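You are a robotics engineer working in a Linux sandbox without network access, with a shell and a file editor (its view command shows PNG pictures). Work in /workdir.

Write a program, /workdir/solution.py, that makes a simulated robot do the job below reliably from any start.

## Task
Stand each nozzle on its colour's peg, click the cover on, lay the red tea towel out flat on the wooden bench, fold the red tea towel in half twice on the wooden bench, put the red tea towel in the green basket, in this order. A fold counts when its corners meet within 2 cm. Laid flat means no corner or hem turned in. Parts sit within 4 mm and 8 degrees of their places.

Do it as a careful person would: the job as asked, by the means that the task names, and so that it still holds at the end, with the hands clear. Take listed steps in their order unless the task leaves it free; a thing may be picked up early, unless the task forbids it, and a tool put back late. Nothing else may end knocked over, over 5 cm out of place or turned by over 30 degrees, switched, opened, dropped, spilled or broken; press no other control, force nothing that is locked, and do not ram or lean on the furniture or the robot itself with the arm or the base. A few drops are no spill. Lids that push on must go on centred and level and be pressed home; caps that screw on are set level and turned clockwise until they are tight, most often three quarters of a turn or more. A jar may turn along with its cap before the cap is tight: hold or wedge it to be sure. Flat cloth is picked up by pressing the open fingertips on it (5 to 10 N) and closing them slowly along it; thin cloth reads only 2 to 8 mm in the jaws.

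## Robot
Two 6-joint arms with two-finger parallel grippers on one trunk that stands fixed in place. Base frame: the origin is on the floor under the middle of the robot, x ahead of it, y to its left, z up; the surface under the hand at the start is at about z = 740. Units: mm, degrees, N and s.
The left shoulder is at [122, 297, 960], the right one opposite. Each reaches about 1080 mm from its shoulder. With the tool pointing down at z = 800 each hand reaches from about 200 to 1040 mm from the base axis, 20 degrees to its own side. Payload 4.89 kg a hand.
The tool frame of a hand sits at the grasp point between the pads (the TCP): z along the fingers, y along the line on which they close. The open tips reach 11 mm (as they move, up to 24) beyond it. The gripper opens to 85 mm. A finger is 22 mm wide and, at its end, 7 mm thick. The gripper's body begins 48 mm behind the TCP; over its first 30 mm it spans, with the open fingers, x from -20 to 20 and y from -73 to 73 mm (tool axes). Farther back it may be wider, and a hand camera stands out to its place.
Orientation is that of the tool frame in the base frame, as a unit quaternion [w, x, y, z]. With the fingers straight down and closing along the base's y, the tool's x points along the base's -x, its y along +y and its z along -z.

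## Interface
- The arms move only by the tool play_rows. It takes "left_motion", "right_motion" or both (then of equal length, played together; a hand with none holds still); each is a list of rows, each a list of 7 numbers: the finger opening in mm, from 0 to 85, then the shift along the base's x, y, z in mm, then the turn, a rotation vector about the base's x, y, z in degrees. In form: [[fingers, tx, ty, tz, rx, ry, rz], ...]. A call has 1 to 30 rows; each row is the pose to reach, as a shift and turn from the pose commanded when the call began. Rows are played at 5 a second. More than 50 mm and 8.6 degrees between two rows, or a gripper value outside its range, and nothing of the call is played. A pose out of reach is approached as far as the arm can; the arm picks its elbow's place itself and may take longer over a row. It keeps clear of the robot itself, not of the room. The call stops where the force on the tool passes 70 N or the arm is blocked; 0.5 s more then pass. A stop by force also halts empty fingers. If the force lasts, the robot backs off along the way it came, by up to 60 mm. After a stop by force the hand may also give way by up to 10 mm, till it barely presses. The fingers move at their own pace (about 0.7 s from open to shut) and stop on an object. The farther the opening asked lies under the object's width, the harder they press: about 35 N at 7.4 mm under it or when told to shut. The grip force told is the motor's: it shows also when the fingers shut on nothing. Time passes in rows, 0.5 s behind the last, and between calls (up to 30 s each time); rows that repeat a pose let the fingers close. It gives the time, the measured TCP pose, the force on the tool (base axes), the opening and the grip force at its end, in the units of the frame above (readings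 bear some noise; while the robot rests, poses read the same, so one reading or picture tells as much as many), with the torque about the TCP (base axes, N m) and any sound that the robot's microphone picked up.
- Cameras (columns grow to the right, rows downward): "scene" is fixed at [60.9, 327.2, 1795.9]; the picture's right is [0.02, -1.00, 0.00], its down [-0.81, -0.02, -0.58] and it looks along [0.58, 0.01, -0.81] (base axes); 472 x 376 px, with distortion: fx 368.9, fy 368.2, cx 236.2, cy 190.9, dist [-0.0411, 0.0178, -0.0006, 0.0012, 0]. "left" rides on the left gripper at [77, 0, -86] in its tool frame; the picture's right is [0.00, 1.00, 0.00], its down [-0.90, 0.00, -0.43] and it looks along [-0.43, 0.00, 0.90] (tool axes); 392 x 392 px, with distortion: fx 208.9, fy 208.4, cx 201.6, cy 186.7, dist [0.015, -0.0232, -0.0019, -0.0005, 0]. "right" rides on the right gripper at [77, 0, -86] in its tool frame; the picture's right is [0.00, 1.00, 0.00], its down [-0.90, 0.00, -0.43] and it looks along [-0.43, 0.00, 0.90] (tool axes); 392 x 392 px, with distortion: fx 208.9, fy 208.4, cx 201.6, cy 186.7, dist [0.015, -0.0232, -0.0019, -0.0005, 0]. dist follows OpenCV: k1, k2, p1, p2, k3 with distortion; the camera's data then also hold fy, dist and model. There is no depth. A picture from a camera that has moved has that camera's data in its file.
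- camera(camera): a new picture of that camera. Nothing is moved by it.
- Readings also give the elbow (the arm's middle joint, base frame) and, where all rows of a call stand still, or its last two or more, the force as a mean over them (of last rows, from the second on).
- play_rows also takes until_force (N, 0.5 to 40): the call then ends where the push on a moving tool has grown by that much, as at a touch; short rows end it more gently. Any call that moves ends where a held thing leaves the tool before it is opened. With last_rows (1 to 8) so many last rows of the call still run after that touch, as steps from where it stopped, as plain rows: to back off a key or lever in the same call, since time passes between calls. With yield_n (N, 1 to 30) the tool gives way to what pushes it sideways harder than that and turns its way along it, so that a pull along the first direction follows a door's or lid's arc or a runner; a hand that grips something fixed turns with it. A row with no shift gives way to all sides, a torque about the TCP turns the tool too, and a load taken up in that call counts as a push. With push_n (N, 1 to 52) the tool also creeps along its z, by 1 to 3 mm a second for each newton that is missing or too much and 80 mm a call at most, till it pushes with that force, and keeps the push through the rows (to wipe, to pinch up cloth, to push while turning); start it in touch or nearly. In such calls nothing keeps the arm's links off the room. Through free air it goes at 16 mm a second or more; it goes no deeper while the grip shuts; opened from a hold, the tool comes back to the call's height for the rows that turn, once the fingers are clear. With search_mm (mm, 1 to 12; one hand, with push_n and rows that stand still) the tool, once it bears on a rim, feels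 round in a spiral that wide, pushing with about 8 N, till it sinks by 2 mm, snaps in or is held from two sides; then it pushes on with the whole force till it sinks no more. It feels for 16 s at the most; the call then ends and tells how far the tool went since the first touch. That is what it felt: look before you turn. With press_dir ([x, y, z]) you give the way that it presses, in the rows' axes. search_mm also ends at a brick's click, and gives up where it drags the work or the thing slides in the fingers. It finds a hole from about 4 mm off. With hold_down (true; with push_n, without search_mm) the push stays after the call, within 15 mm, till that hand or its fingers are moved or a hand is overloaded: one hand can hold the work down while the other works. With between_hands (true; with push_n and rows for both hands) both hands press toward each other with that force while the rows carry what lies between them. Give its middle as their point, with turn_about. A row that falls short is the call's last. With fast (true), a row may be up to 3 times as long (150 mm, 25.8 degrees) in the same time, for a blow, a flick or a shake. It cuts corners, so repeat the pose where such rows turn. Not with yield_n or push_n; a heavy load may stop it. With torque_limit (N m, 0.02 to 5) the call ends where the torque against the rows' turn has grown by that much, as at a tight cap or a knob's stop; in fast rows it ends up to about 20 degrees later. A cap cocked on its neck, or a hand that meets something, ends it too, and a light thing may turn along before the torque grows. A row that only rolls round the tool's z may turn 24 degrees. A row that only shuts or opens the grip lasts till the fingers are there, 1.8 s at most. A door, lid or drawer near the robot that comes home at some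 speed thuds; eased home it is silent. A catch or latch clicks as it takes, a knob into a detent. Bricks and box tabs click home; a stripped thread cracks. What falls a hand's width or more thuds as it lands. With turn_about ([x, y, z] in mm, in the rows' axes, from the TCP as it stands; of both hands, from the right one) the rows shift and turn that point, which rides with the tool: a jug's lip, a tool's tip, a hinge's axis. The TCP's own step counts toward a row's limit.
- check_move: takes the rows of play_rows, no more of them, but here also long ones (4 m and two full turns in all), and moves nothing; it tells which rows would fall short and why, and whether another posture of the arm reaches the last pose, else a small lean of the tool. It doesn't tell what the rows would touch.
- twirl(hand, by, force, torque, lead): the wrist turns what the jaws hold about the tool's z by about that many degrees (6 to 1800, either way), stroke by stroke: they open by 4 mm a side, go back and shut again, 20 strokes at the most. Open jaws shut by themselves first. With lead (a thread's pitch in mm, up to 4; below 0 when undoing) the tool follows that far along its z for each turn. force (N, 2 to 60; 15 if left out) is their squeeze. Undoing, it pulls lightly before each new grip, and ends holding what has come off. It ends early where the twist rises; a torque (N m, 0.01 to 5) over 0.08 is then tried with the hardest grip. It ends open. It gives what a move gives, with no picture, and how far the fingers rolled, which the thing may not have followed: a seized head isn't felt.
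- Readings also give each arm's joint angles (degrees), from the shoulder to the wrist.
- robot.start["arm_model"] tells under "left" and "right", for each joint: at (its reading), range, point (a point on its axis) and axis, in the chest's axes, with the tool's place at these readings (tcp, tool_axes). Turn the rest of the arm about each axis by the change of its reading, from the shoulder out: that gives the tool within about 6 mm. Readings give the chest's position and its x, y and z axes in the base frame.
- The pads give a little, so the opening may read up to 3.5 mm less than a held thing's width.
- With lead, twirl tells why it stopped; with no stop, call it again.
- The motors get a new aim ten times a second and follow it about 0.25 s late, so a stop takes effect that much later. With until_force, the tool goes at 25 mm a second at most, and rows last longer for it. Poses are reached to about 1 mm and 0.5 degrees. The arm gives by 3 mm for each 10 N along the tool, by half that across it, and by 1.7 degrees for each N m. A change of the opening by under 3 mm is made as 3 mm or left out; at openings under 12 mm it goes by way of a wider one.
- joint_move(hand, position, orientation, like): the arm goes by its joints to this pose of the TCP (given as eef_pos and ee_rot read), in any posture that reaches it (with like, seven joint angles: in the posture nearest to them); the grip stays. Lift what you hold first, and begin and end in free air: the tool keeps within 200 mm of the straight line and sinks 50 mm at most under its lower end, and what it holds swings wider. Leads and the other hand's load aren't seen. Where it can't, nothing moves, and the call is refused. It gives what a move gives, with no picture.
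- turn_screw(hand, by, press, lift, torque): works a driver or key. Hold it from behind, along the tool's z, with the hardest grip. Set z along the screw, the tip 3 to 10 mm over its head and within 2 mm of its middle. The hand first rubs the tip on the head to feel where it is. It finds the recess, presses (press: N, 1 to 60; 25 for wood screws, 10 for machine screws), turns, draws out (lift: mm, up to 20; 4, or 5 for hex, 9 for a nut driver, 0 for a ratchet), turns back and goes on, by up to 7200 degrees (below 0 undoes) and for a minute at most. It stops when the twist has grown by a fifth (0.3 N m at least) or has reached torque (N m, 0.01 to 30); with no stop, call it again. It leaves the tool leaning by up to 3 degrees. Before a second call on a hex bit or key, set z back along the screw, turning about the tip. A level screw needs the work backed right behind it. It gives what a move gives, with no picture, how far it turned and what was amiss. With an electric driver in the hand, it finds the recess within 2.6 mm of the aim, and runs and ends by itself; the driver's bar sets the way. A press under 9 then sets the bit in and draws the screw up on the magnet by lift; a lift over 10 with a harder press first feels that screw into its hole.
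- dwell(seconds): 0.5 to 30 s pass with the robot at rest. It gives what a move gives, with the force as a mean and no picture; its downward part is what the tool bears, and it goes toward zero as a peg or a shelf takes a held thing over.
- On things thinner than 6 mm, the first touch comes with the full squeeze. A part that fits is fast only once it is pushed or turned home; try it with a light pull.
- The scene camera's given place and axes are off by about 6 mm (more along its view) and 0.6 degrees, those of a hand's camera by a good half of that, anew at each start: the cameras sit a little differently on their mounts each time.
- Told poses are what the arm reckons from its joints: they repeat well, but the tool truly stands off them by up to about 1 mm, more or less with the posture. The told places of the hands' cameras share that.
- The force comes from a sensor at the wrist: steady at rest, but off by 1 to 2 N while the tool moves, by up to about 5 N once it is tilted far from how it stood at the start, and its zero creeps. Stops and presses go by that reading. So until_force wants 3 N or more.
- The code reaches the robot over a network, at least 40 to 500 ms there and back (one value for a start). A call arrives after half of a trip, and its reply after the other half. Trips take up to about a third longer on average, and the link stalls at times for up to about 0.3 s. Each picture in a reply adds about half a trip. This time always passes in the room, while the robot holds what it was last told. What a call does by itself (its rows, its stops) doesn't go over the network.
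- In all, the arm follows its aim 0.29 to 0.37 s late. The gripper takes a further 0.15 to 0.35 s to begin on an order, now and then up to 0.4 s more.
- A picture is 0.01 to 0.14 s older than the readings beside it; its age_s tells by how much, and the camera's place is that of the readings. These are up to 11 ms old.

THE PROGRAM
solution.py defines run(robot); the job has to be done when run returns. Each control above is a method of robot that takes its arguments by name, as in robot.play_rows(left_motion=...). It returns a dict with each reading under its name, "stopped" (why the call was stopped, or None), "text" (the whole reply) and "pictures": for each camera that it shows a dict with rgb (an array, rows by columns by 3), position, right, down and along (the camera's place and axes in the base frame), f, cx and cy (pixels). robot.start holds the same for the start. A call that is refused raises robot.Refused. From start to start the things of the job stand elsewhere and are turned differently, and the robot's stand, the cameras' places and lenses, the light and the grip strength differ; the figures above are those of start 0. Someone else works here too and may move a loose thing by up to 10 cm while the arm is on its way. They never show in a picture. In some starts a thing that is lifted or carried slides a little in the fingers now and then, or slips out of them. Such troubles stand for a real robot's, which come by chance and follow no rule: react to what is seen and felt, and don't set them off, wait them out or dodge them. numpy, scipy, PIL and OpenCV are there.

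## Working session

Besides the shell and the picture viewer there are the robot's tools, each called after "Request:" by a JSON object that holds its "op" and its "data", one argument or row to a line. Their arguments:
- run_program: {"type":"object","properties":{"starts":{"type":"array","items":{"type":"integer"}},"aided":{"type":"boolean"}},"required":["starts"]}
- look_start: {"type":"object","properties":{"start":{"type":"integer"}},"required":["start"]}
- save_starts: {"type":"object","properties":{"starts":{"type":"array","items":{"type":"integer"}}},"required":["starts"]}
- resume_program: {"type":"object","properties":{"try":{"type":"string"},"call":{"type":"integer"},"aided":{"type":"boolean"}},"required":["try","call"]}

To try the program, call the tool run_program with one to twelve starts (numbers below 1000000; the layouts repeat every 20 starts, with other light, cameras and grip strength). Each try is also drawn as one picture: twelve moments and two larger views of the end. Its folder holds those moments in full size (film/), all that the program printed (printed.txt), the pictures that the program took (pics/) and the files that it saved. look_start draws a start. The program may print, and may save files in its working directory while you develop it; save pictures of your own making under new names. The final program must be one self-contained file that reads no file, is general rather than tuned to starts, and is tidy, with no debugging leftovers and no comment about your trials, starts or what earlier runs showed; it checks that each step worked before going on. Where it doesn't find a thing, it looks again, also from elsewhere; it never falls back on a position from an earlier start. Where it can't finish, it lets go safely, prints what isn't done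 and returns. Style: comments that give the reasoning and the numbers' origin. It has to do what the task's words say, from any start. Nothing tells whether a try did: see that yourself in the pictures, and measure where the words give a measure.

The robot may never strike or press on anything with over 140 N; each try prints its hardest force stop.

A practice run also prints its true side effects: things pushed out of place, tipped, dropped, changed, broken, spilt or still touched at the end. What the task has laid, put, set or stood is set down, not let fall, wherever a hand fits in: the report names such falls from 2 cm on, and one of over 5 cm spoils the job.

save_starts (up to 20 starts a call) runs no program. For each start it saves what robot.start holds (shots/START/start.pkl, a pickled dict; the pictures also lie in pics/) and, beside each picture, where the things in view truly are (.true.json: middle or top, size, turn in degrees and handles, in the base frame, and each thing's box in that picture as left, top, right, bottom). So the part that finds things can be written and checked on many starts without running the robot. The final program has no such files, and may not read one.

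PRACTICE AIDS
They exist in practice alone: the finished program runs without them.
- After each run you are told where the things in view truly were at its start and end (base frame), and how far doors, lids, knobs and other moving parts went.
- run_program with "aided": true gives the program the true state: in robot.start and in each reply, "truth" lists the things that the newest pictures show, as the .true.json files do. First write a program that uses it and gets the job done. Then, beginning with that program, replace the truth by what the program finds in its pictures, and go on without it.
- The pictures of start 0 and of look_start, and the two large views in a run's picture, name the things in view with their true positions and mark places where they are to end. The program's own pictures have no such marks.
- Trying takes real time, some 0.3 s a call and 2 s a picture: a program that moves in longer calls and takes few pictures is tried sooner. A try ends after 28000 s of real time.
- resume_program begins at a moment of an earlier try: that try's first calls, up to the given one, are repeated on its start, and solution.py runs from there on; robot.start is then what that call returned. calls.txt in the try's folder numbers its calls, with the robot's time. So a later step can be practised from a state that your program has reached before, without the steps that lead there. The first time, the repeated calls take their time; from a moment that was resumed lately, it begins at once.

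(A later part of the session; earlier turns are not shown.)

View /tmp/m.jpg

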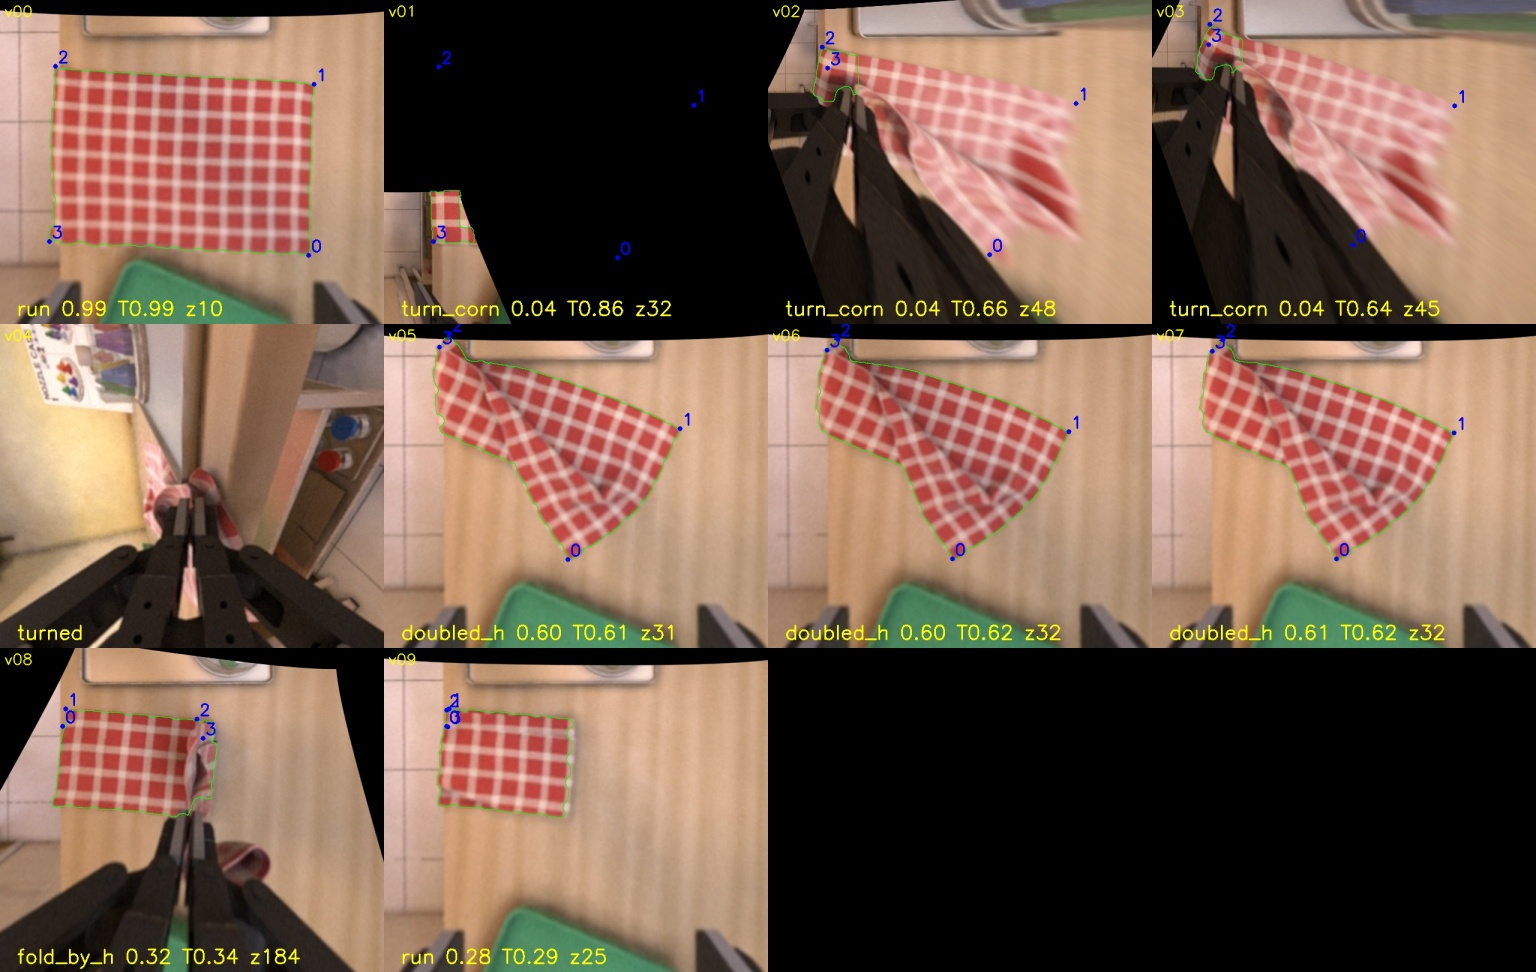

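```bash
cd /workdir && wc -l src/*.py && cat src/p4_fold.py
```

```text
  239 src/p0_head.py
  452 src/p1_case.py
  214 src/p2_see.py
  314 src/p3_towel.py
  229 src/p4_fold.py
  140 src/p5_basket.py
   44 src/p6_run.py
 1632 total


# ------------------------------------------------------------------------------------------------------ folding
#
# One hand cannot hold a whole hem straight, but it can hold half of one.  So the front hem is doubled first; hung from
# there the towel falls into its first fold, and the same hold then carries that end over for the second.

HOLD = 49.0       # a doubled hem is held this far from its corners: farther and they splay, nearer and the crease flops
STRIP, PACK = np.array([WIDTH / 2, LENGTH]), np.array([WIDTH / 2, LENGTH / 2])


def fold_path(start, goal, top, end):
    """Spots, heights and shares of the way for carrying an edge over: up a quarter ellipse and straight down.

    A rounder descent would peel up too much cloth, and the slack would spring forward when it is let go.
    """
    shares = np.linspace(0, 1, 13)[1:]
    ahead = np.where(shares < 0.5, (1 - np.cos(np.pi * shares)) / 2, shares)
    heights = np.where(shares < 0.5, top * np.sin(np.pi * shares), np.interp(shares, [0.5, 1], [top, end]))
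    return list(zip(start + np.outer(ahead, goal - start), heights, shares))


def hanging_tilt(size, hold=HOLD):
    """Cloth held off its middle hangs with its centre under the fingers, turned by this angle."""
    return heading([size[1] / 2 - OVERHANG, size[0] / 2 - hold])


def front_corners(towel):
    """The flat towel's front corners, told from its sides and rear hem, since they sag where they overhang."""
    sides = [towel.side(sign, 40, 160) for sign in (-1, 1)]
    fronts = towel.corners[:1:-1, 1] - (LENGTH + 1) * towel.lengthwise[1]
    return np.array([foot + inward * front / inward[1] for (foot, inward), front in zip(sides, fronts)])


def far_corner_out(bench, towel):
    """Slide the towel until its far front corner stands out over the edge.  Returns it as it then lies.

    The near corner stays near the edge, since turning the other one over will swing the hem outward there.
    """
    for _ in range(7):
        front, rear = front_corners(towel), towel.corners[2:]
        slant, lag = 10 - (front[0, 1] - front[1, 1]), front[1, 1] + 17
        trace("front", front.ravel())
        if abs(slant) > 5:
            shift = np.array([slant, max(6, 4 - lag)])
            bench.draw_side(rear, rear + shift + np.outer([-1, 1], [0, slant / 2]))
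        elif lag < -2.5:
            bench.draw_side(rear, rear + [0, 8 - lag])
        elif lag > 2.5:
            bench.draw_side(front, front - [0, lag + 2])
        else:
            break
        towel = bench.towel()
    return towel


def corner_seen(bench, view, sign, along):
    """The near (-1) or far (1) front corner, within 70 mm of `along`, in a view from the front.

    Seen 60 degrees from above, an overhanging hem seems to stand out as far as it would if it did not droop.
    """
    within = (abs(bench.zone.to_local(bench.zone.grid) - [along, -10]) < [70, 60]).all(axis=2)
    outline = Towel(Plan(view, bench.zone, within=within), least=0.003).outline
    outline = outline[outline[:, 1] < 14]
    if len(outline) < 30:
        raise Failed("the towel's hem was not found")
    tip = outline[np.argmax(outline @ [sign, -1.5])]
    offsets = (outline - tip) * [-sign, 1]
    side = outline[(abs(offsets[:, 0]) < 7) & (abs(offsets[:, 1] - 9) < 5), 0]
    hem = outline[(abs(offsets[:, 0] - 13) < 8) & (abs(offsets[:, 1]) < 8), 1]
    return np.array([np.median(side) if len(side) else tip[0], np.median(hem) if len(hem) else tip[1]])


def slacken(bench, towel):
    """Push the far rear corner forward into a pleat, or the far side would drag the whole towel along when it is turned."""
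    spot = towel.corners[2] - 22
    bench.slide(spot, spot - [15, 120], direction(90), gap=0)


def turn_corner_over(bench, towel):
    """Take the far front corner and turn it over, like a page, onto the near one.  Returns whether it lies there."""
    arm, tips, front = bench.arm, bench.tips, front_corners(towel)
    slacken(bench, towel)
    view = arm.look_down_on(bench.zone.to_base(front[1] - [40, 80]), BENCH + 75, bench.zone.along, 60, CLEAR + 60)
    far = corner_seen(bench, view, 1, front[1, 0] - 20)
    trace("far", far, front[1])
    far[1] = (far[1] + 2 * front[1, 1]) / 3
    arm.go((arm.commanded + 90 * UP, None), rest=0)
    skew = bench.easy_skew(front[0, 0], 8)
    # The fingers cover the very corner, for what stands out beside them would curl back.
    start = bench.take_hem(far[0] - 9, roll=-180)
    if start is None:
        return False
    rel(bench, 'far')
    # The top hem had better end behind the lower one than ahead of it, for the edge will sweep out only that slack.
    # Skew swings the corner inward round the fingertips.
    mirrored = (start - far) * [-1, 1] + [-3, 3.5 - 0.3 * skew]
    # The turn drags the near corner 15 to 50 mm ahead of it, so the hand stops short, looks, follows and looks again.
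    held = arm.go(*[tips(spot, height, np.interp(share, [0.7, 1], [LEVEL, 45]), skew * share, roll=-180 * (1 - share))
                    for spot, height, share in fold_path(start, front[0] + mirrored + [8, 2], 105, 35)], step=25, rest=2)
    corner = corner_seen(bench, arm.look(), -1, front[0, 0] - 15)
    trace("hover", corner, corner - front[0] - 8)
    held &= arm.go(tips(corner + mirrored, 33, 45, skew), step=10, rest=2)
    corner = corner_seen(bench, arm.look(), -1, corner[0] - 20)
    goal = corner + mirrored
    held &= arm.go(tips(goal, 15, 20, skew), step=10)
    trace("turned", skew, mirrored, corner, held, arm.gap)
    snap('turned'); spread_now(bench.zone, 'held')
    # The fingers leave in line with the taut long side; straight back, they would drag the top layer round with them.
    arm.grip(14)
    arm.go(tips(goal - [15, 16], 16, 20, skew - 4), step=8, rest=0)
    bench.let_go(14)
    return held


def doubled_hem(bench, overhang):
    """Slide the half-turned towel until its hem stands out by `overhang`.  Returns the hold and its direction.

    The front corners droop, so they are told from the near side and the rear hem, which still lie flat.
    """
    for count in range(5):
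        towel = bench.towel()
        foot, inward = towel.side(-1, 90, 370)
        sideward = -left_of(inward)
        across, reach = (towel.outline - foot) @ sideward, (towel.outline - foot) @ inward
        rear = foot + inward * (np.median(reach[(abs(across - 40) < 25) & (reach > 300)]) - 1.5)
        hold = rear - LENGTH * inward + (across[reach < 40].min() + 1 + HOLD) * sideward
        # A slanting hem gets less: once its crease stands out by 40 mm, all of it hangs down.
        overhang = overhang or np.clip(38 - (WIDTH / 2 - HOLD) * inward[0], 17.5, 20.5)
        lag = hold[1] + overhang
        trace("cone", rear, inward * 57.3, hold, across[reach < 40].min())
        if count == 4 or -3.3 < lag < 2.2:
            break
        if lag > 0:
            spot = hold + 50 * inward + 10 * sideward
            bench.slide(spot, spot - (lag + 2) * inward, sideward, gap=50)
        else:
            spot = rear - 70 * inward + 60 * sideward
            bench.slide(spot, spot + (2 - lag) * inward, sideward, gap=50)
    # The side is bowed a little, so it leans 3 degrees when the hem is square.
    return hold, direction(heading(inward) + 3)


def corner_snapped_down(arm):
    """Whether red cloth shows 10 to 16 mm under the jaws, just beside them; farther down there is only the bench's front."""
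    view, (under, ahead) = arm.look(), np.meshgrid(np.arange(10.0, 28), np.arange(10.0, 27))
    colours = view.sample(view.rgb, arm.position + np.stack([np.full_like(under, 24), under, ahead], axis=-1) @ arm.axes.T)
    red = np.log((colours[..., 0] + 6.0) / (colours[..., 1] + 6.0))
    trace("snapped", float((red[under <= 16] > np.median(red[under > 20]) + 0.3).mean()))
    return (red[under <= 16] > np.median(red[under > 20]) + 0.3).mean() > 0.15


def hang_and_draw_in(bench, start, skew, askew, end):
    """Let the towel hang from the doubled hem, then draw it in over the edge, which sweeps both layers straight."""
    tips, lane, tilt = bench.tips, end[0], hanging_tilt(STRIP)
    # The hand stays flatter than the rising cloth, or the upper corner would be pulled back over the fingers.
    lift = [tips(start + [0, 8], 30, LEVEL, 0, skew), tips(start + [0, 33], 100, LEVEL, 0, askew)]
    lift += [tips((lane, inward), height, pitch, 0, askew)
             for inward, height, pitch in [(60, 280, 30), (40, LENGTH + 24, 55), (-50, LENGTH + 24, 90)]]
    draw = [tips((lane, inward), 40, 90, 0, askew) for inward in (-50, 20)]
    draw += [bench.steep((lane, inward), height, tilt) for inward, height in [(100, 30), (end[1] - 30, 30), (end[1], 12)]]
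    held = bench.arm.go(*lift, step=25, rest=3)
    rel(bench, 'hang')
    held = held and bench.arm.go(*draw, step=20, rest=5)
    rel(bench, 'drawn')
    return held


def carry_over(bench, start, depth):
    """Carry the strip's held end in an arch onto its free end, which the camera measures from the top."""
    arm, tilt = bench.arm, hanging_tilt(STRIP)
    goal = start - (LENGTH - 2 * depth) * direction(90 - tilt)
    rise = fold_path(start, goal, 165, 0)[:6]
    held = arm.go(*[bench.steep(spot, 12 + height, tilt) for spot, height, _ in rise], step=25, rest=2)
    strip = Towel(Plan(arm.look(), bench.zone))
    foot, inward = strip.side(-1, 45, 150)
    lying = strip.outline[strip.outline[:, 1] < 100]
    across, reach = (lying - foot) @ -left_of(inward), (lying - foot) @ inward
    width, end = np.median(across[across > 100]), np.median(reach[(abs(across - HOLD) < 25) & (reach < 80)])
    trace("free end", foot, inward * 57.3, width, end)
    # The top layers creep some 7 mm inward when they are let go, and 5 mm more when the towel is laid in the basket.
    goal = foot + inward * (end + depth - 12) - left_of(inward) * (width / 2 - 71 + HOLD)
    fall = fold_path(start, goal + 15 * inward, 177, 22)[6:] + [(goal, 17, 1)]
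    held &= arm.go(*[bench.tips(spot, height, np.interp(share, [0.5, 0.95], [90, 25]), 90 - heading(inward))
                     for spot, height, share in fall], step=25, rest=2)
    trace("goal", goal); rel(bench, 'down')
    bench.let_go(12)
    return held


def fold_by_hem(bench):
    """Take the doubled hem and make both folds with that hold.  Returns False if the fingers miss or lose it."""
    overhang = None
    for attempt in range(5):
        hold, inward = doubled_hem(bench, overhang)
        along, square = hold[0] - hold[1] * inward[0], 90 - heading(inward)
        skew = bench.easy_skew(along, square)
        start = bench.take_hem(along, skew, scoop=True)
        if start is None:
            # The upper layer did not reach into the jaws.
            overhang = 5 - hold[1]
        elif attempt < 3 and corner_snapped_down(bench.arm):
            # The hem drooped too much, and its lower corner would stay bent under.
            rel(bench, 'snapped')
            bench.let_go(40)
            overhang = -5 - hold[1]
        else:
            rel(bench, 'held')
            depth = start[1] - hold[1]
            trace("hem skew", skew, square, depth)
            end = np.array([bench.zone.tray + 125, LENGTH - depth + 5])
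            return hang_and_draw_in(bench, start, skew, skew - square, end) and carry_over(bench, end, depth)
    return False


def is_folded(pack):
    """A corner that misses the others by 20 mm makes the outline about 12 mm longer or 8 mm wider."""
    trace("pack", pack.length, pack.width); spread_now(pack.zone, 'folded')
    return abs(pack.length - 222) < 12 and abs(pack.width - 149) < 8


def fold_twice(bench, towel):
    """Fold the flat towel, starting afresh if the fingers miss or lose it.  Returns whether the folds look right."""
    for attempt in range(4):
        if attempt:
            towel = lay_flat(bench)
        if turn_corner_over(bench, far_corner_out(bench, bench.draw_in(towel, 0))) and fold_by_hem(bench):
            return is_folded(bench.towel())
    raise Failed("the towel could not be folded")
```

```bash
cd /workdir && cat src/p3_towel.py
```

```text
# ----------------------------------------------------------------------------------------- handling the towel

OVERHANG = 19.0       # a hem this far over the bench's edge only sags; from 28 mm on it hangs down
PINCH_GAP = 40.0
TIP_ROOM = 2.0        # kept between the fingertips and the edge
LEVEL = 15.0          # pitch of a hand that takes a hem from the front
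CLOTH_GAP = 0.8       # empty jaws read 0, one layer from 1.2 mm
DOUBLE_GAP = 2.15     # a hem reads up to 2.1 mm, and two on each other about 2.4
FOURFOLD_GAP = 3.3    # four read about 4.2 mm
TRAY_ROOM = 30.0      # kept free between towel and tray, since the first fold pushes the towel that far


class Bench:
    """The arm at work on the free stretch of bench between the tray and the basket.  Places are in the zone's axes."""

    def __init__(self, arm, case):
        self.arm = arm
        self.zone = self.find_edge(case.centre)
        self.case = self.zone.to_local(case.centre)
        self.basket_shift = 0.0       # how far the hand has slid the basket along the edge

    # Looking

    def find_edge(self, case):
        """Find the towel, and from it the bench's edge and the tray's side.  Returns axes with their origin there."""
        arm = self.arm
        for place in sorted(search_places(arm), key=lambda xy: -distance(xy, arm.axis)):
            try:
                towel = Towel(self.plan_from(Zone.seen_from(place, arm.outward(place))))
                centre = towel.zone.to_base(towel.centre)
                # The edge lies somewhere between the robot and the towel.
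                zones = [Zone.seen_from(centre - back * unit(centre - arm.axis), arm.outward(centre)) for back in (170, 260)]
                plans = [Plan(self.plan_from(zone).view, zones[0]) for zone in zones]
                point, inward = front_edge(plans, centre, case, arm.axis)
                zone = Zone(point, inward)
                zone = Zone(zone.to_base([zone.to_local(case)[0] + 235, 0]), inward)
                plan = self.plan_from(zone)
                zone = Zone(*refine_edge(plan, zone.origin, inward))
                return Zone(zone.origin, zone.inward, tray_side(plan, plan.zone.to_local(case)))
            except Failed:
                continue
        raise Failed("the towel and the bench's edge were not found")

    def plan_from(self, zone):
        view = self.arm.look_down_on(zone.to_base(zone.LOOKOUT), OVERVIEW, zone.along, gap=85, height=OVERVIEW)
        return Plan(view, zone)

    def towel(self):
        view = self.arm.look_down_on(self.zone.to_base(Zone.LOOKOUT), OVERVIEW, self.zone.along, 85, CLEAR + 60)
        return Towel(Plan(view, self.zone))

    def basket(self):
        """The basket lies beyond the arm's reach with the fingers down, so the camera is tipped toward it."""
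        for stand in ([50, 210], [90, 130], [20, 290]):
            self.arm.travel(at(self.zone.to_base(stand), OVERVIEW), downward(self.zone.along, 22), CLEAR + 60, gap=85)
            try:
                return Basket(self.arm.look(), self.zone)
            except Failed:
                continue
        raise Failed("the basket was not found")

    def make_room(self):
        """Slide the basket aside if the flat towel needs the room, and centre the axes on the towel's place."""
        basket = self.basket()
        middle = self.zone.tray + TRAY_ROOM + WIDTH / 2
        for _ in range(3):
            push = middle + WIDTH / 2 + 12 - basket.near
            trace("room", self.zone.tray, basket.near, push)
            if push < 5:
                break
            basket = self.shift_basket(basket, push)
        self.zone = Zone(self.zone.to_base([middle, 0]), self.zone.inward, self.zone.tray - middle)
        self.case -= [middle, 0]

    def shift_basket(self, basket, by):
        """Slide the empty basket along the edge with the fingertips pressed on its floor.  Returns it as it then stands."""
        spot = basket.centre - 55 * basket.crosswise - 30 * basket.lengthwise
        self.slide(spot, spot + [by, 0], basket.crosswise, force=10, height=14)
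        moved = self.basket()
        self.basket_shift += moved.centre[0] - basket.centre[0]
        return moved

    def push_basket(self, basket, by):
        """Push the basket away from outside, with both open fingers against its near wall."""
        wall = basket.centre - BASKET_SIZE[0] / 2 * basket.crosswise
        axes = downward(*self.upright([wall + [by, 0]], basket.crosswise))
        self.arm.travel(*self.touching(wall - [25, 0], 15, axes, 85), CLEAR + 20, 85)
        self.arm.move(self.touching(wall + [by - 5, 0], 15, axes, 85), step=5, until_force=15)
        self.arm.go((self.arm.commanded - 60 * axes[:, 2], None), rest=0)
        self.basket_shift += self.basket().centre[0] - basket.centre[0]

    # Working from above

    def upright(self, spots, facing):
        """Heading and lean for a hand that faces this way of the zone (or the opposite) and reaches all the spots."""
        arm, places = self.arm, self.zone.to_base(spots)
        farthest = places[np.argmax(distance(places, arm.axis))]
        yaw, outward = arm.easy_yaw(farthest, heading(facing @ self.zone.axes)), arm.outward(farthest)
        # The arm reaches 900 mm with the fingers down, and some 100 mm more with them leaning outward.
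        lean = np.interp(distance(farthest, arm.axis), [880, 925, 970, 1010], [0, 12, 24, 35])
        if lean:
            # Both tips touch only if the hand leans along its own heading, which must then be near the arm's.
            off = np.clip(yaw - outward, lean - 60, 60 - lean)
            return outward + off, min(lean / np.cos(np.radians(off)), 38)
        # The camera hangs barely higher than the cover's knob.
        cameras = places - CAMERA_AHEAD * direction(yaw)
        if distance(self.zone.to_local(cameras), self.case).min() < 60:
            yaw = outward + np.clip(wrap(yaw + 180 - outward), -150, 150)
        return yaw, 0.0

    def touching(self, spot, height, axes, gap=0.0):
        """The pose in which the lowest edge of the fingertips (22 mm wide) is this high over the spot."""
        tips = at(self.zone.to_base(spot), BENCH + height + 11 * abs(axes[2, 0]))
        return tips - tip_reach(gap) * axes[:, 2], axes

    def press(self, rows, force):
        """Play rows while pressing down.  What the sensor reads in free air, most of all with a leaning hand, is added."""
        self.arm.play(rows, push_n=float(force + np.clip(self.arm.force[2], 0, 5)), press_dir=[0, 0, -1])

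    def slide(self, spot, goal, facing, turn=0.0, gap=85.0, force=5, height=7):
        """Press the fingertips on a spot and slide it to the goal; the cloth holds to them and slips on the wood.

        `turn` counts from the zone's first axis toward its second.
        """
        arm, spot, goal = self.arm, np.asarray(spot, float), np.asarray(goal, float)
        yaw, lean = self.upright([spot, goal], facing)
        arm.travel(*self.touching(spot, height, downward(yaw, lean), gap), CLEAR + 20, gap)
        count = int(np.clip(max(distance(spot, goal) / 10, abs(turn) / 7) + 1, 2, 23))
        # The push takes a second to build up, and all rows must go into one call.
        shares = [0] * 6 + list(np.linspace(0, 1, count + 1))
        rows = [(gap, *self.touching(spot + (goal - spot) * share, height, downward(yaw - turn * share, lean), gap))
                for share in shares]
        self.press(rows, force)
        trace("slide", spot, goal, turn, lean, arm.reply["stopped"], arm.force, arm.position - rows[-1][1])
        arm.go((arm.commanded + 45 * UP, None), rest=0)

    def spot_toward(self, towel, way, gap, facing):
        """The spot farthest along `way` at which both fingertips land on the towel, clear of the edge, case and basket."""
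        spots = self.zone.points(towel.plan.cloth)[::3]
        tips = spots[:, None] + np.outer([-1, 1], left_of(facing)) * (gap / 2 + 4)
        good = (towel.inside(tips).min(axis=1) > 6) & (towel.inside(spots) > 11) & (tips[..., 1].min(axis=1) > 12)
        good &= (distance(spots, self.case) > 115) & (distance(self.zone.to_base(spots), self.arm.axis) < 1010)
        # The basket's rim stands out 25 mm farther than it seems to at the cloth's height.
        good &= ~self.zone.pick(grown(towel.plan.green, 43), tips, order=0).any(axis=1)
        if not good.any():
            raise Failed("the towel lies out of reach")
        return spots[good][np.argmax(spots[good] @ way)]

    def pull(self, spot, goal, facing, lift=15):
        """Pinch the cloth up at a spot and draw it low over the bench to the goal.  Returns whether it came along."""
        arm = self.arm
        axes = downward(*self.upright([spot], facing))
        arm.travel(*self.touching(spot, 8, axes, PINCH_GAP), CLEAR + 20, PINCH_GAP)
        gaps = [PINCH_GAP] * 4 + list(np.arange(PINCH_GAP - 7, 4, -7)) + [0] * 3
        self.press([(gap, arm.commanded, axes) for gap in gaps], 7)
        arm.go(self.touching(spot, lift, axes), rest=0)
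        held = arm.gap > CLOTH_GAP
        if held:
            axes = downward(*self.upright([goal], direction(self.zone.along - (heading(axes[:, 1]) - 90))))
            held = arm.go(self.touching(goal, lift, axes), self.touching(goal, 5, axes), step=25, rest=0)
        trace("pull", spot, goal, held, arm.gap)
        here, axes = arm.commanded, arm.axes
        arm.play([(PINCH_GAP - 8, here + rise * UP, axes) for rise in (0, 0, 0, 0, 15, 40, 80)])
        return held

    def draw_side(self, start, goal):
        """Slide the side that runs anticlockwise from one corner to the next onto a new place, leading the rest."""
        def spot(ends):
            return ends.mean(axis=0) + 45 * left_of(unit(ends[1] - ends[0]))
        turn = wrap(heading(goal[1] - goal[0]) - heading(start[1] - start[0]))
        self.slide(spot(start), spot(goal), left_of(unit(start[1] - start[0])), np.clip(turn, -30, 30))

    def draw_in(self, towel, middle):
        """Bring a towel wholly onto the bench, led by its rear hem, since cloth cannot be pushed far."""
        for _ in range(3):
            if towel.corners[:2, 1].min() > 0:
                break
            half = distance(*towel.corners[2:]) / 2
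            rear = towel.corners[2:, 1].mean() - towel.corners[:2, 1].min() + 22
            self.draw_side(towel.corners[2:], np.array([[middle + half, rear], [middle - half, rear]]))
            towel = self.towel()
        return towel

    # Working from the front

    def tips(self, spot, height, pitch, yaw=0.0, skew=0.0, roll=0.0):
        """The pose with the shut fingertips this high over a spot, pointing inward and `pitch` degrees down."""
        axes = sideways(self.zone.inward + yaw, pitch, skew, roll)
        return at(self.zone.to_base(spot), BENCH + height) - tip_reach(0) * axes[:, 2], axes

    def steep(self, spot, height, yaw):
        """The same with the fingers as near upright as the arm's reach allows."""
        poses = [self.tips(spot, height, pitch, yaw) for pitch in range(90, 59, -3)]
        return next((pose for pose in poses if self.arm.reaches(*pose)), poses[-1])

    def way_to_front(self, along, roll=0.0):
        """From above to a level hand in front of the bench; the wrist rolls on the way."""
        return [self.tips((along, -60), 200, 90), self.tips((along, -60), 140, 55, roll=roll / 2),
                self.tips((along, -70), 60, LEVEL, roll=roll)]

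    def easy_skew(self, along, skew):
        """The skew nearest to the wanted one at which the wrist keeps 15 mm to spare from the robot's body."""
        for skew in np.arange(skew, -20, -4):
            if self.arm.can_go(*self.way_to_front(along), *[self.tips((along - 15, b), 0, LEVEL, 0, skew) for b in (-60, 10)]):
                break
        return skew

    def take_hem(self, along, skew=0.0, roll=0.0, scoop=False):
        """Take the overhanging hem by its faces, with the fingertips just off the edge.

        Returns where the tips are.  If they shut on nothing the hand goes back up and None is returned.
        """
        arm, spot = self.arm, np.array([along, -TIP_ROOM - 11 * abs(np.sin(np.radians(skew)))])
        arm.go(*self.way_to_front(along, roll), gap=60, rest=0)
        arm.go(*[self.tips(spot - [0, back], 0, LEVEL, 0, skew, roll) for back in (65, 0)], step=20)
        if scoop:
            # The lower finger first lifts the droop out of the hem, or its corner would snap downward in the grip.
            rows = [(45, 0), (40, 0), (40, 0)] + [(40, rise) for rise in (6, 12, 18, 24, 24)]
            rows += [(gap, 8 + max(gap / 2 - 4, 0)) for gap in (34, 28, 22, 16, 10, 0, 0, 0)]
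        else:
            rows = [(gap, 0) for gap in (45, 30, 20, 10, 0, 0, 0)]
        arm.play([(gap, *self.tips(spot, height, LEVEL, 0, skew, roll)) for gap, height in rows])
        trace("hem", along, arm.gap, arm.force)
        if arm.gap > (DOUBLE_GAP if scoop else CLOTH_GAP):
            return spot
        self.let_go(40, roll)
        return None

    def let_go(self, gap=14.0, roll=0.0):
        """Open a little, draw the fingers straight back off the hem and return to the upright hand."""
        arm = self.arm
        arm.grip(gap)
        back = arm.commanded - 50 * unit(arm.axes[:, 2] * [1, 1, 0]) + 3 * UP
        arm.go((back, None), step=15, rest=0)
        arm.go(*self.way_to_front(self.zone.to_local(back)[0], roll)[::-1], rest=0)


# ----------------------------------------------------------------------------------------------- laying it flat

FLAT = [0, LENGTH / 2 + 12] + CORNERS * [WIDTH / 2, LENGTH / 2]      # where the corners are to lie


def worst_corner(towel):
    """How far a corner lies from that of the whole rectangle."""
    whole = towel.centre + CORNERS * [WIDTH / 2, LENGTH / 2] @ np.array([towel.crosswise, towel.lengthwise])
    return distance(towel.corners, whole).max()


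def missing(towel):
    """By how much the shortest hem falls short.  Even a narrow hem that is rolled under takes 10 mm off its neighbour."""
    return (np.tile([WIDTH, LENGTH], 2) - distance(towel.corners, np.roll(towel.corners, -1, axis=0))).max()


def is_flat(towel):
    trace("flat?", towel.share * 100, worst_corner(towel), missing(towel))
    return towel.share > 0.975 and worst_corner(towel) < 15 and missing(towel) < 7 and towel.corners[:, 1].min() > -3


def spread(bench, towel):
    """Pull each corner outward.  The front ones go over the edge, where what is tucked under falls open.

    A heap mostly unfolds when it is pulled.  An open towel follows, and would slip off if half of it hung down.
    """
    overhangs, keep = ((25, 65), 150) if towel.share < 0.4 else ((70, 70), 245)
    for index, signs in enumerate(CORNERS):
        goal = FLAT[index] - 19 * signs - [0, overhangs[index] + 31 if index < 2 else 32]
        way = unit(signs)
        if index < 2:
            # A pinch can miss, so it is tried with the fingers closing along the diagonal and along each hem.
            for facing in (way, np.array([0.0, 1.0]), np.array([1.0, 0.0])):
                spot = bench.spot_toward(towel, way, PINCH_GAP, facing)
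                held = bench.pull(spot, [goal[0], max(goal[1], spot[1] + keep - towel.corners[2:, 1].mean())], facing)
                towel = bench.towel()
                if held:
                    break
        elif distance(*towel.corners[2:]) < WIDTH - 10:
            bench.slide(bench.spot_toward(towel, way, 0, way), goal, direction(60), gap=0)
            towel = bench.towel()
    return towel


def smooth(bench, towel):
    """Draw out the side that lags most behind its place.  Sliding frees the wrinkles that friction holds."""
    sides = [[index, (index + 1) % 4] for index in range(4)]
    lags = [(towel.corners[side] - FLAT[side]).mean(axis=0) @ left_of(unit(FLAT[side[1]] - FLAT[side[0]]))
            for side in sides]
    side = sides[np.argmax(lags)]
    trace("lags", np.array(lags))
    bench.draw_side(towel.corners[side], FLAT[side] - 6 * left_of(unit(FLAT[side[1]] - FLAT[side[0]])))
    return bench.towel()


def lay_flat(bench):
    """Pull the corners out and smooth the towel, until the whole rectangle shows."""
    towel = bench.towel()
    for attempt in range(5):
        if attempt or towel.share < 0.65:
            towel = spread(bench, towel)
        # A towel that lies doubled only follows the pulls, and more of them would draw it off the bench.
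        if attempt > 1 and towel.share < 0.6:
            break
        shares = [0, 0]
        for _ in range(8):
            if is_flat(towel):
                return towel
            # Sliding does not bring out a corner that is turned in; another round over the edge does.
            stuck = worst_corner(towel) > 24 and towel.share < shares[-2] + 0.02
            if towel.outline[:, 1].min() > 0 and (towel.share < 0.65 or stuck):
                break
            shares.append(towel.share)
            towel = smooth(bench, towel)
    raise Failed("the towel could not be laid flat")
```

```bash
cd /workdir && cat dev/g21.py; echo -----; cat dev/q.py; echo -----; cat dev/hook.py; echo -----; cat dev/rs.py; echo ----; cat dev/g17.py; echo ----; cat dev/mk.sh
```

```text
@guarded
def run(robot):
    bench, v = resumed(robot)
    towel = bench.towel(); is_flat(towel)
    turn_corner_over(bench, towel) and fold_by_hem(bench); is_folded(bench.towel())
-----
"usage: q.py test 'python list of dicts' : build solution.py and set the queue of variants for the next resumes"
import sys,json,glob,os
n=max(int(os.path.basename(d)[:3]) for d in glob.glob('/workdir/runs/*'))+1
json.dump(dict(first=n,v=eval(sys.argv[2])),open('/workdir/tmp/queue.json','w'))
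os.system('cd /workdir; cat src/p*.py dev/hook.py dev/rs.py dev/%s.py > solution.py; python3 -m py_compile solution.py'%sys.argv[1]); print('first',n)
-----


np.set_printoptions(precision=1, suppress=True, linewidth=200)
import os, sys, pickle
_ARM = []; _N = [0]; _T = {}; _B = {}
def trace(*a):
    def f(x):
        return ('%.2f' % x) if isinstance(x, float) else x
    print('[%.0f]' % (_ARM[0].reply['clock'] if _ARM else 0), *map(f, a), file=open('trace.txt', 'a'))
def start_no():
    return int(os.getcwd().split('start')[-1])
_init = Arm.__init__
def _init2(self, robot, hand):
    _init(self, robot, hand)
    if hand == 'left': _ARM[:] = [self]
Arm.__init__ = _init2
def _look2(self):
    rep = self.robot.camera(camera=self.hand)
    _T.clear(); _T.update({t['name']: t for t in rep.get('truth') or []}); _B.update(_T)
    return View(rep['pictures'][self.hand], self.mount)
Arm.look = _look2
def _dump(view, z, o, tag):
    cv2.imwrite('v%02d.jpg' % _N[0], o)
    pickle.dump(dict(picture=view.picture, mount=_ARM[0].mount, zone=(z.origin, z.inward, z.tray), truth=dict(_T), tag=tag), open('v%02d.pkl' % _N[0], 'wb'))
    _N[0] += 1
_tinit = Towel.__init__
def _tinit2(t, plan, **k):
    _tinit(t, plan, **k); z = plan.zone; tag = sys._getframe(2).f_code.co_name[:9]
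    o = plan.rgb[:, :, ::-1].copy(); o[plan.cloth & (t.depth < 1.5)] = (0, 255, 0)
    px = lambda q: (int(q[1] - z.FIRST[1]), int(q[0] - z.FIRST[0]))
    txt = '%s %.2f' % (tag, t.share); w = _T.get('red tea towel')
    if w:
        c = z.to_local(w['own_corners'])
        for i, q in enumerate(c):
            cv2.circle(o, px(q), 4, (255, 0, 0), -1); cv2.putText(o, str(i), px(q + [-6, 4]), 0, 0.9, (255, 0, 0), 2)
        txt += ' T%.2f z%d' % (w['lies_open'], w['top_z'] - 740)
        trace('TOWEL', _N[0], tag, c.round().astype(int).tolist(), [int(q[2] - 740) for q in w['own_corners']], w['lies_open'], int(w['top_z'] - 740), 'seen %.3f %.0f %.0f' % (t.share, t.length, t.width), t.corners.round().astype(int).tolist())
    else:
        trace('TOWEL', _N[0], tag, 'seen %.3f %.0f %.0f' % (t.share, t.length, t.width), t.corners.round().astype(int).tolist())
    o = o[80:620, 20:660].copy(); cv2.putText(o, txt, (28, 525), 0, 1.1, (0, 255, 255), 2)
    _dump(plan.view, z, o, tag)
Towel.__init__ = _tinit2
_binit = Basket.__init__
def _binit2(b, view, z):
    pickle.dump(dict(picture=view.picture, mount=_ARM[0].mount, zone=(z.origin, z.inward, z.tray), truth=dict(_T)), open('b%03d.pkl' % _ARM[0].reply['clock'], 'wb'))
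    _binit(b, view, z); w = _T.get('towel basket'); be = _B.get('wooden bench')
    trace('BASKET', b.centre, w and b.centre - z.to_local(w['top']), w and wrap(heading(b.lengthwise @ z.axes) - w['yaw'] - 90, 180), 'zone', be and (z.origin - be['top'][:2]) @ direction(np.array([45., -45.])).T, wrap(z.inward), z.tray)
Basket.__init__ = _binit2
def snap(tag, rgb=None):
    "a hand picture into the v series"
    v = _ARM[0].look(); o = cv2.resize(v.rgb[30:361, :, ::-1], (640, 540), interpolation=cv2.INTER_CUBIC)
    cv2.putText(o, tag, (28, 525), 0, 1.1, (0, 255, 255), 2); cv2.imwrite('v%02d.jpg' % _N[0], o)
    pickle.dump(dict(picture=v.picture, mount=_ARM[0].mount, truth=dict(_T), tag=tag), open('v%02d.pkl' % _N[0], 'wb')); _N[0] += 1
    return v
def scene_shot(zone, tag, local=(0, 200)):
    rep = _ARM[0].robot.camera(camera='scene'); p = rep['pictures']['scene']; T = {t['name']: t for t in rep.get('truth') or []}
    w = T.get('red tea towel')
    if w: trace('SCENE', tag, np.c_[zone.to_local(w['own_corners']), np.array(w['own_corners'])[:, 2] - 740].round().astype(int).tolist())
    v = View(p, np.zeros(6)); u, w = v.pixels(at(zone.to_base(local), 780)).astype(int)
    o = cv2.resize(p['rgb'][max(w - 72, 0):w + 72, max(u - 85, 0):u + 85, ::-1], (640, 540), interpolation=cv2.INTER_CUBIC)
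    cv2.putText(o, tag, (28, 525), 0, 1.1, (0, 255, 255), 2)
    cv2.imwrite('v%02d.jpg' % _N[0], o); _N[0] += 1
P = {}
def spread_now(z, tag, origin=0):
    w = _T.get('red tea towel')
    if not w: return
    c = np.array(w['own_corners'])
    trace('SPREAD', tag, '%.0f %.0f' % (distance(c[:, None, :2], c[:, :2]).max(), distance(c[:, None], c).max()), np.c_[z.to_local(c) - origin, c[:, 2] - 740].round().astype(int).tolist(), w['lies_open'], int(w['top_z'] - 740))
_move = Arm.move
def _move2(self, *w, **k):
    st = _move(self, *w, **k); goal = np.asarray(w[-1][0], float)
    if not k.get('until_force') and not k.get('push_n') and k.get('rest', 1) and (st or distance(self.position, goal) > 8):
        trace('SHORT', sys._getframe(2).f_code.co_name, st, self.position - goal, self.reply[self.hand + '_joint angles'], self.reply['text'][-200:].replace('\n', ' '))
    return st
Arm.move = _move2
def rel(bench, tag):
    "true corners from the fingertips, in the zone's axes"
    arm = bench.arm; T = {t['name']: t for c in ('left',) for t in arm.robot.camera(camera=c).get('truth') or []}
    w = T.get('red tea towel'); tip = arm.position + 24 * arm.axes[:, 2]
    if w:
        c = np.array(w['own_corners']) - tip; trace('REL', tag, np.c_[c[:, :2] @ bench.zone.axes.T, c[:, 2]].round().astype(int).tolist())


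def guarded(f):
    def g(robot):
        try: f(robot)
        except Exception:
            import traceback; trace('CRASH', traceback.format_exc()[-500:].replace('\n', ' | '))
    return g

def true_off(xy, name):
    return name in _T and np.array(_T[name]['centre'][:2]) - xy
def true_now(xy, *names):
    _ARM[0].look(); trace('TRUE', *[true_off(xy, n) for n in names])

def spread_later(bench, tag, origin):
    bench.basket(); spread_now(bench.zone, tag, origin)
-----
import glob, json
def resumed(robot, run=None):
    run = run or json.load(open('/workdir/tmp/queue.json'))['v'][0]['run']
    "a Bench rebuilt from the last plan of an earlier try, and the next variant of the queue"
    arm = Arm(robot, 'left'); fs = sorted(glob.glob('/workdir/runs/%s_start%d/v*.pkl' % (run, start_no())))
    d = [d for d in (pickle.load(open(f, 'rb')) for f in fs) if 'zone' in d][-1]
    arm.mount = d['mount']; bench = Bench.__new__(Bench); bench.arm = arm; bench.zone = Zone(*d['zone'])
    bench.case = np.array([bench.zone.tray - 85, 277.])
    n = int(os.getcwd().split('/')[-1][:3]); q = json.load(open('/workdir/tmp/queue.json'))
    v = q['v'][(n - q['first']) % len(q['v'])]; trace('VARIANT', v)
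    return bench, v
----
def truth(bench):
    w = _T['red tea towel']; return np.c_[bench.zone.to_local(w['own_corners']), np.array(w['own_corners'])[:, 2] - 740]

def slacken(bench, towel, v):
    c0, c1 = towel.corners[2], towel.corners[3]
    if v.get('mode', 'arc') == 'arc':
        spot = c0 + v.get('at', [-55, -25])
        goal = c1 + turned(UP, -v['deg'])[:2, :2] @ (spot - c1)
        bench.slide(spot, goal, direction(90), -v['deg'])
    else:
        spot = c0 + v.get('at', [-22, -22])
        bench.slide(spot, spot + v['by'], direction(90), gap=0)

def turn_test(bench, front, v):
    arm, tips = bench.arm, bench.tips
    top, end, bulge = v.get('top', 105), v.get('end', 35), v.get('bulge', 0)
    towel = bench.towel(); T0 = truth(bench)
    if v.get('deg') or v.get('by'):
        slacken(bench, towel, v); bench.towel(); trace('PRE', (truth(bench) - T0).round().astype(int).tolist())
    view = arm.look_down_on(bench.zone.to_base(front[1] - [40, 80]), BENCH + 75, bench.zone.along, 60, CLEAR + 60)
    far = corner_seen(bench, view, 1)
    far[1] = (far[1] + 2 * front[1, 1]) / 3
    arm.go((arm.commanded + 90 * UP, None), rest=0)
    skew = bench.easy_skew(front[0, 0], 8)
    start = bench.take_hem(far[0] - 9, roll=-180)
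    if start is None: return
    mirrored = (start - far) * [-1, 1] + [-3, 3.5 - 0.3 * skew]
    arch = [tips(spot - [0, bulge * np.interp(share, [0.3, 0.75, 1], [0, 1, 0])], height, np.interp(share, [0.7, 1], [LEVEL, 45]), skew * share, roll=-180 * (1 - share))
            for spot, height, share in fold_path(start, front[0] + mirrored + [v.get('short', 14), 2], top, end)]
    arm.go(*arch, step=25, rest=2)
    before = corner_seen(bench, arm.look(), -1); T1 = truth(bench)
    arm.go(tips(before + mirrored, end - 2, 45, skew), step=10, rest=2)
    corner = corner_seen(bench, arm.look(), -1); T2 = truth(bench)
    near = int(np.argmin(T0[:, 0] + T0[:, 1])); farc = int(np.argmax(T0[:, 0] - T0[:, 1])); rear = int(np.argmax(T0[:, 0] + T0[:, 1])); c1 = 6 - near - farc - rear
    trace('EXP', 'c2', T0[near], 'drag', (T1 - T0)[near, :2], (T2 - T1)[near, :2], 'c0', (T2 - T0)[rear, :2], 'c1', (T2 - T0)[c1, :2])
    arm.go(tips(corner + mirrored, 15, 20, skew), step=10)
    snap('turned'); T4 = truth(bench)
    arm.grip(14)
    arm.go(tips(corner + mirrored - [15, 16], 16, 20, skew - 4), step=8, rest=0)
    bench.let_go(14)
    bench.towel(); T5 = truth(bench)
    trace('EXP2', 'held', T4[farc] - T4[near], 'free', T5[farc] - T5[near])

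@guarded
def run(robot):
    bench, v = resumed(robot)
    turn_test(bench, front_corners(bench.towel()), v)
----
cd /workdir; cat src/p*.py dev/hook.py ${1:+dev/$1.py} > solution.py; python3 -m py_compile solution.py
```

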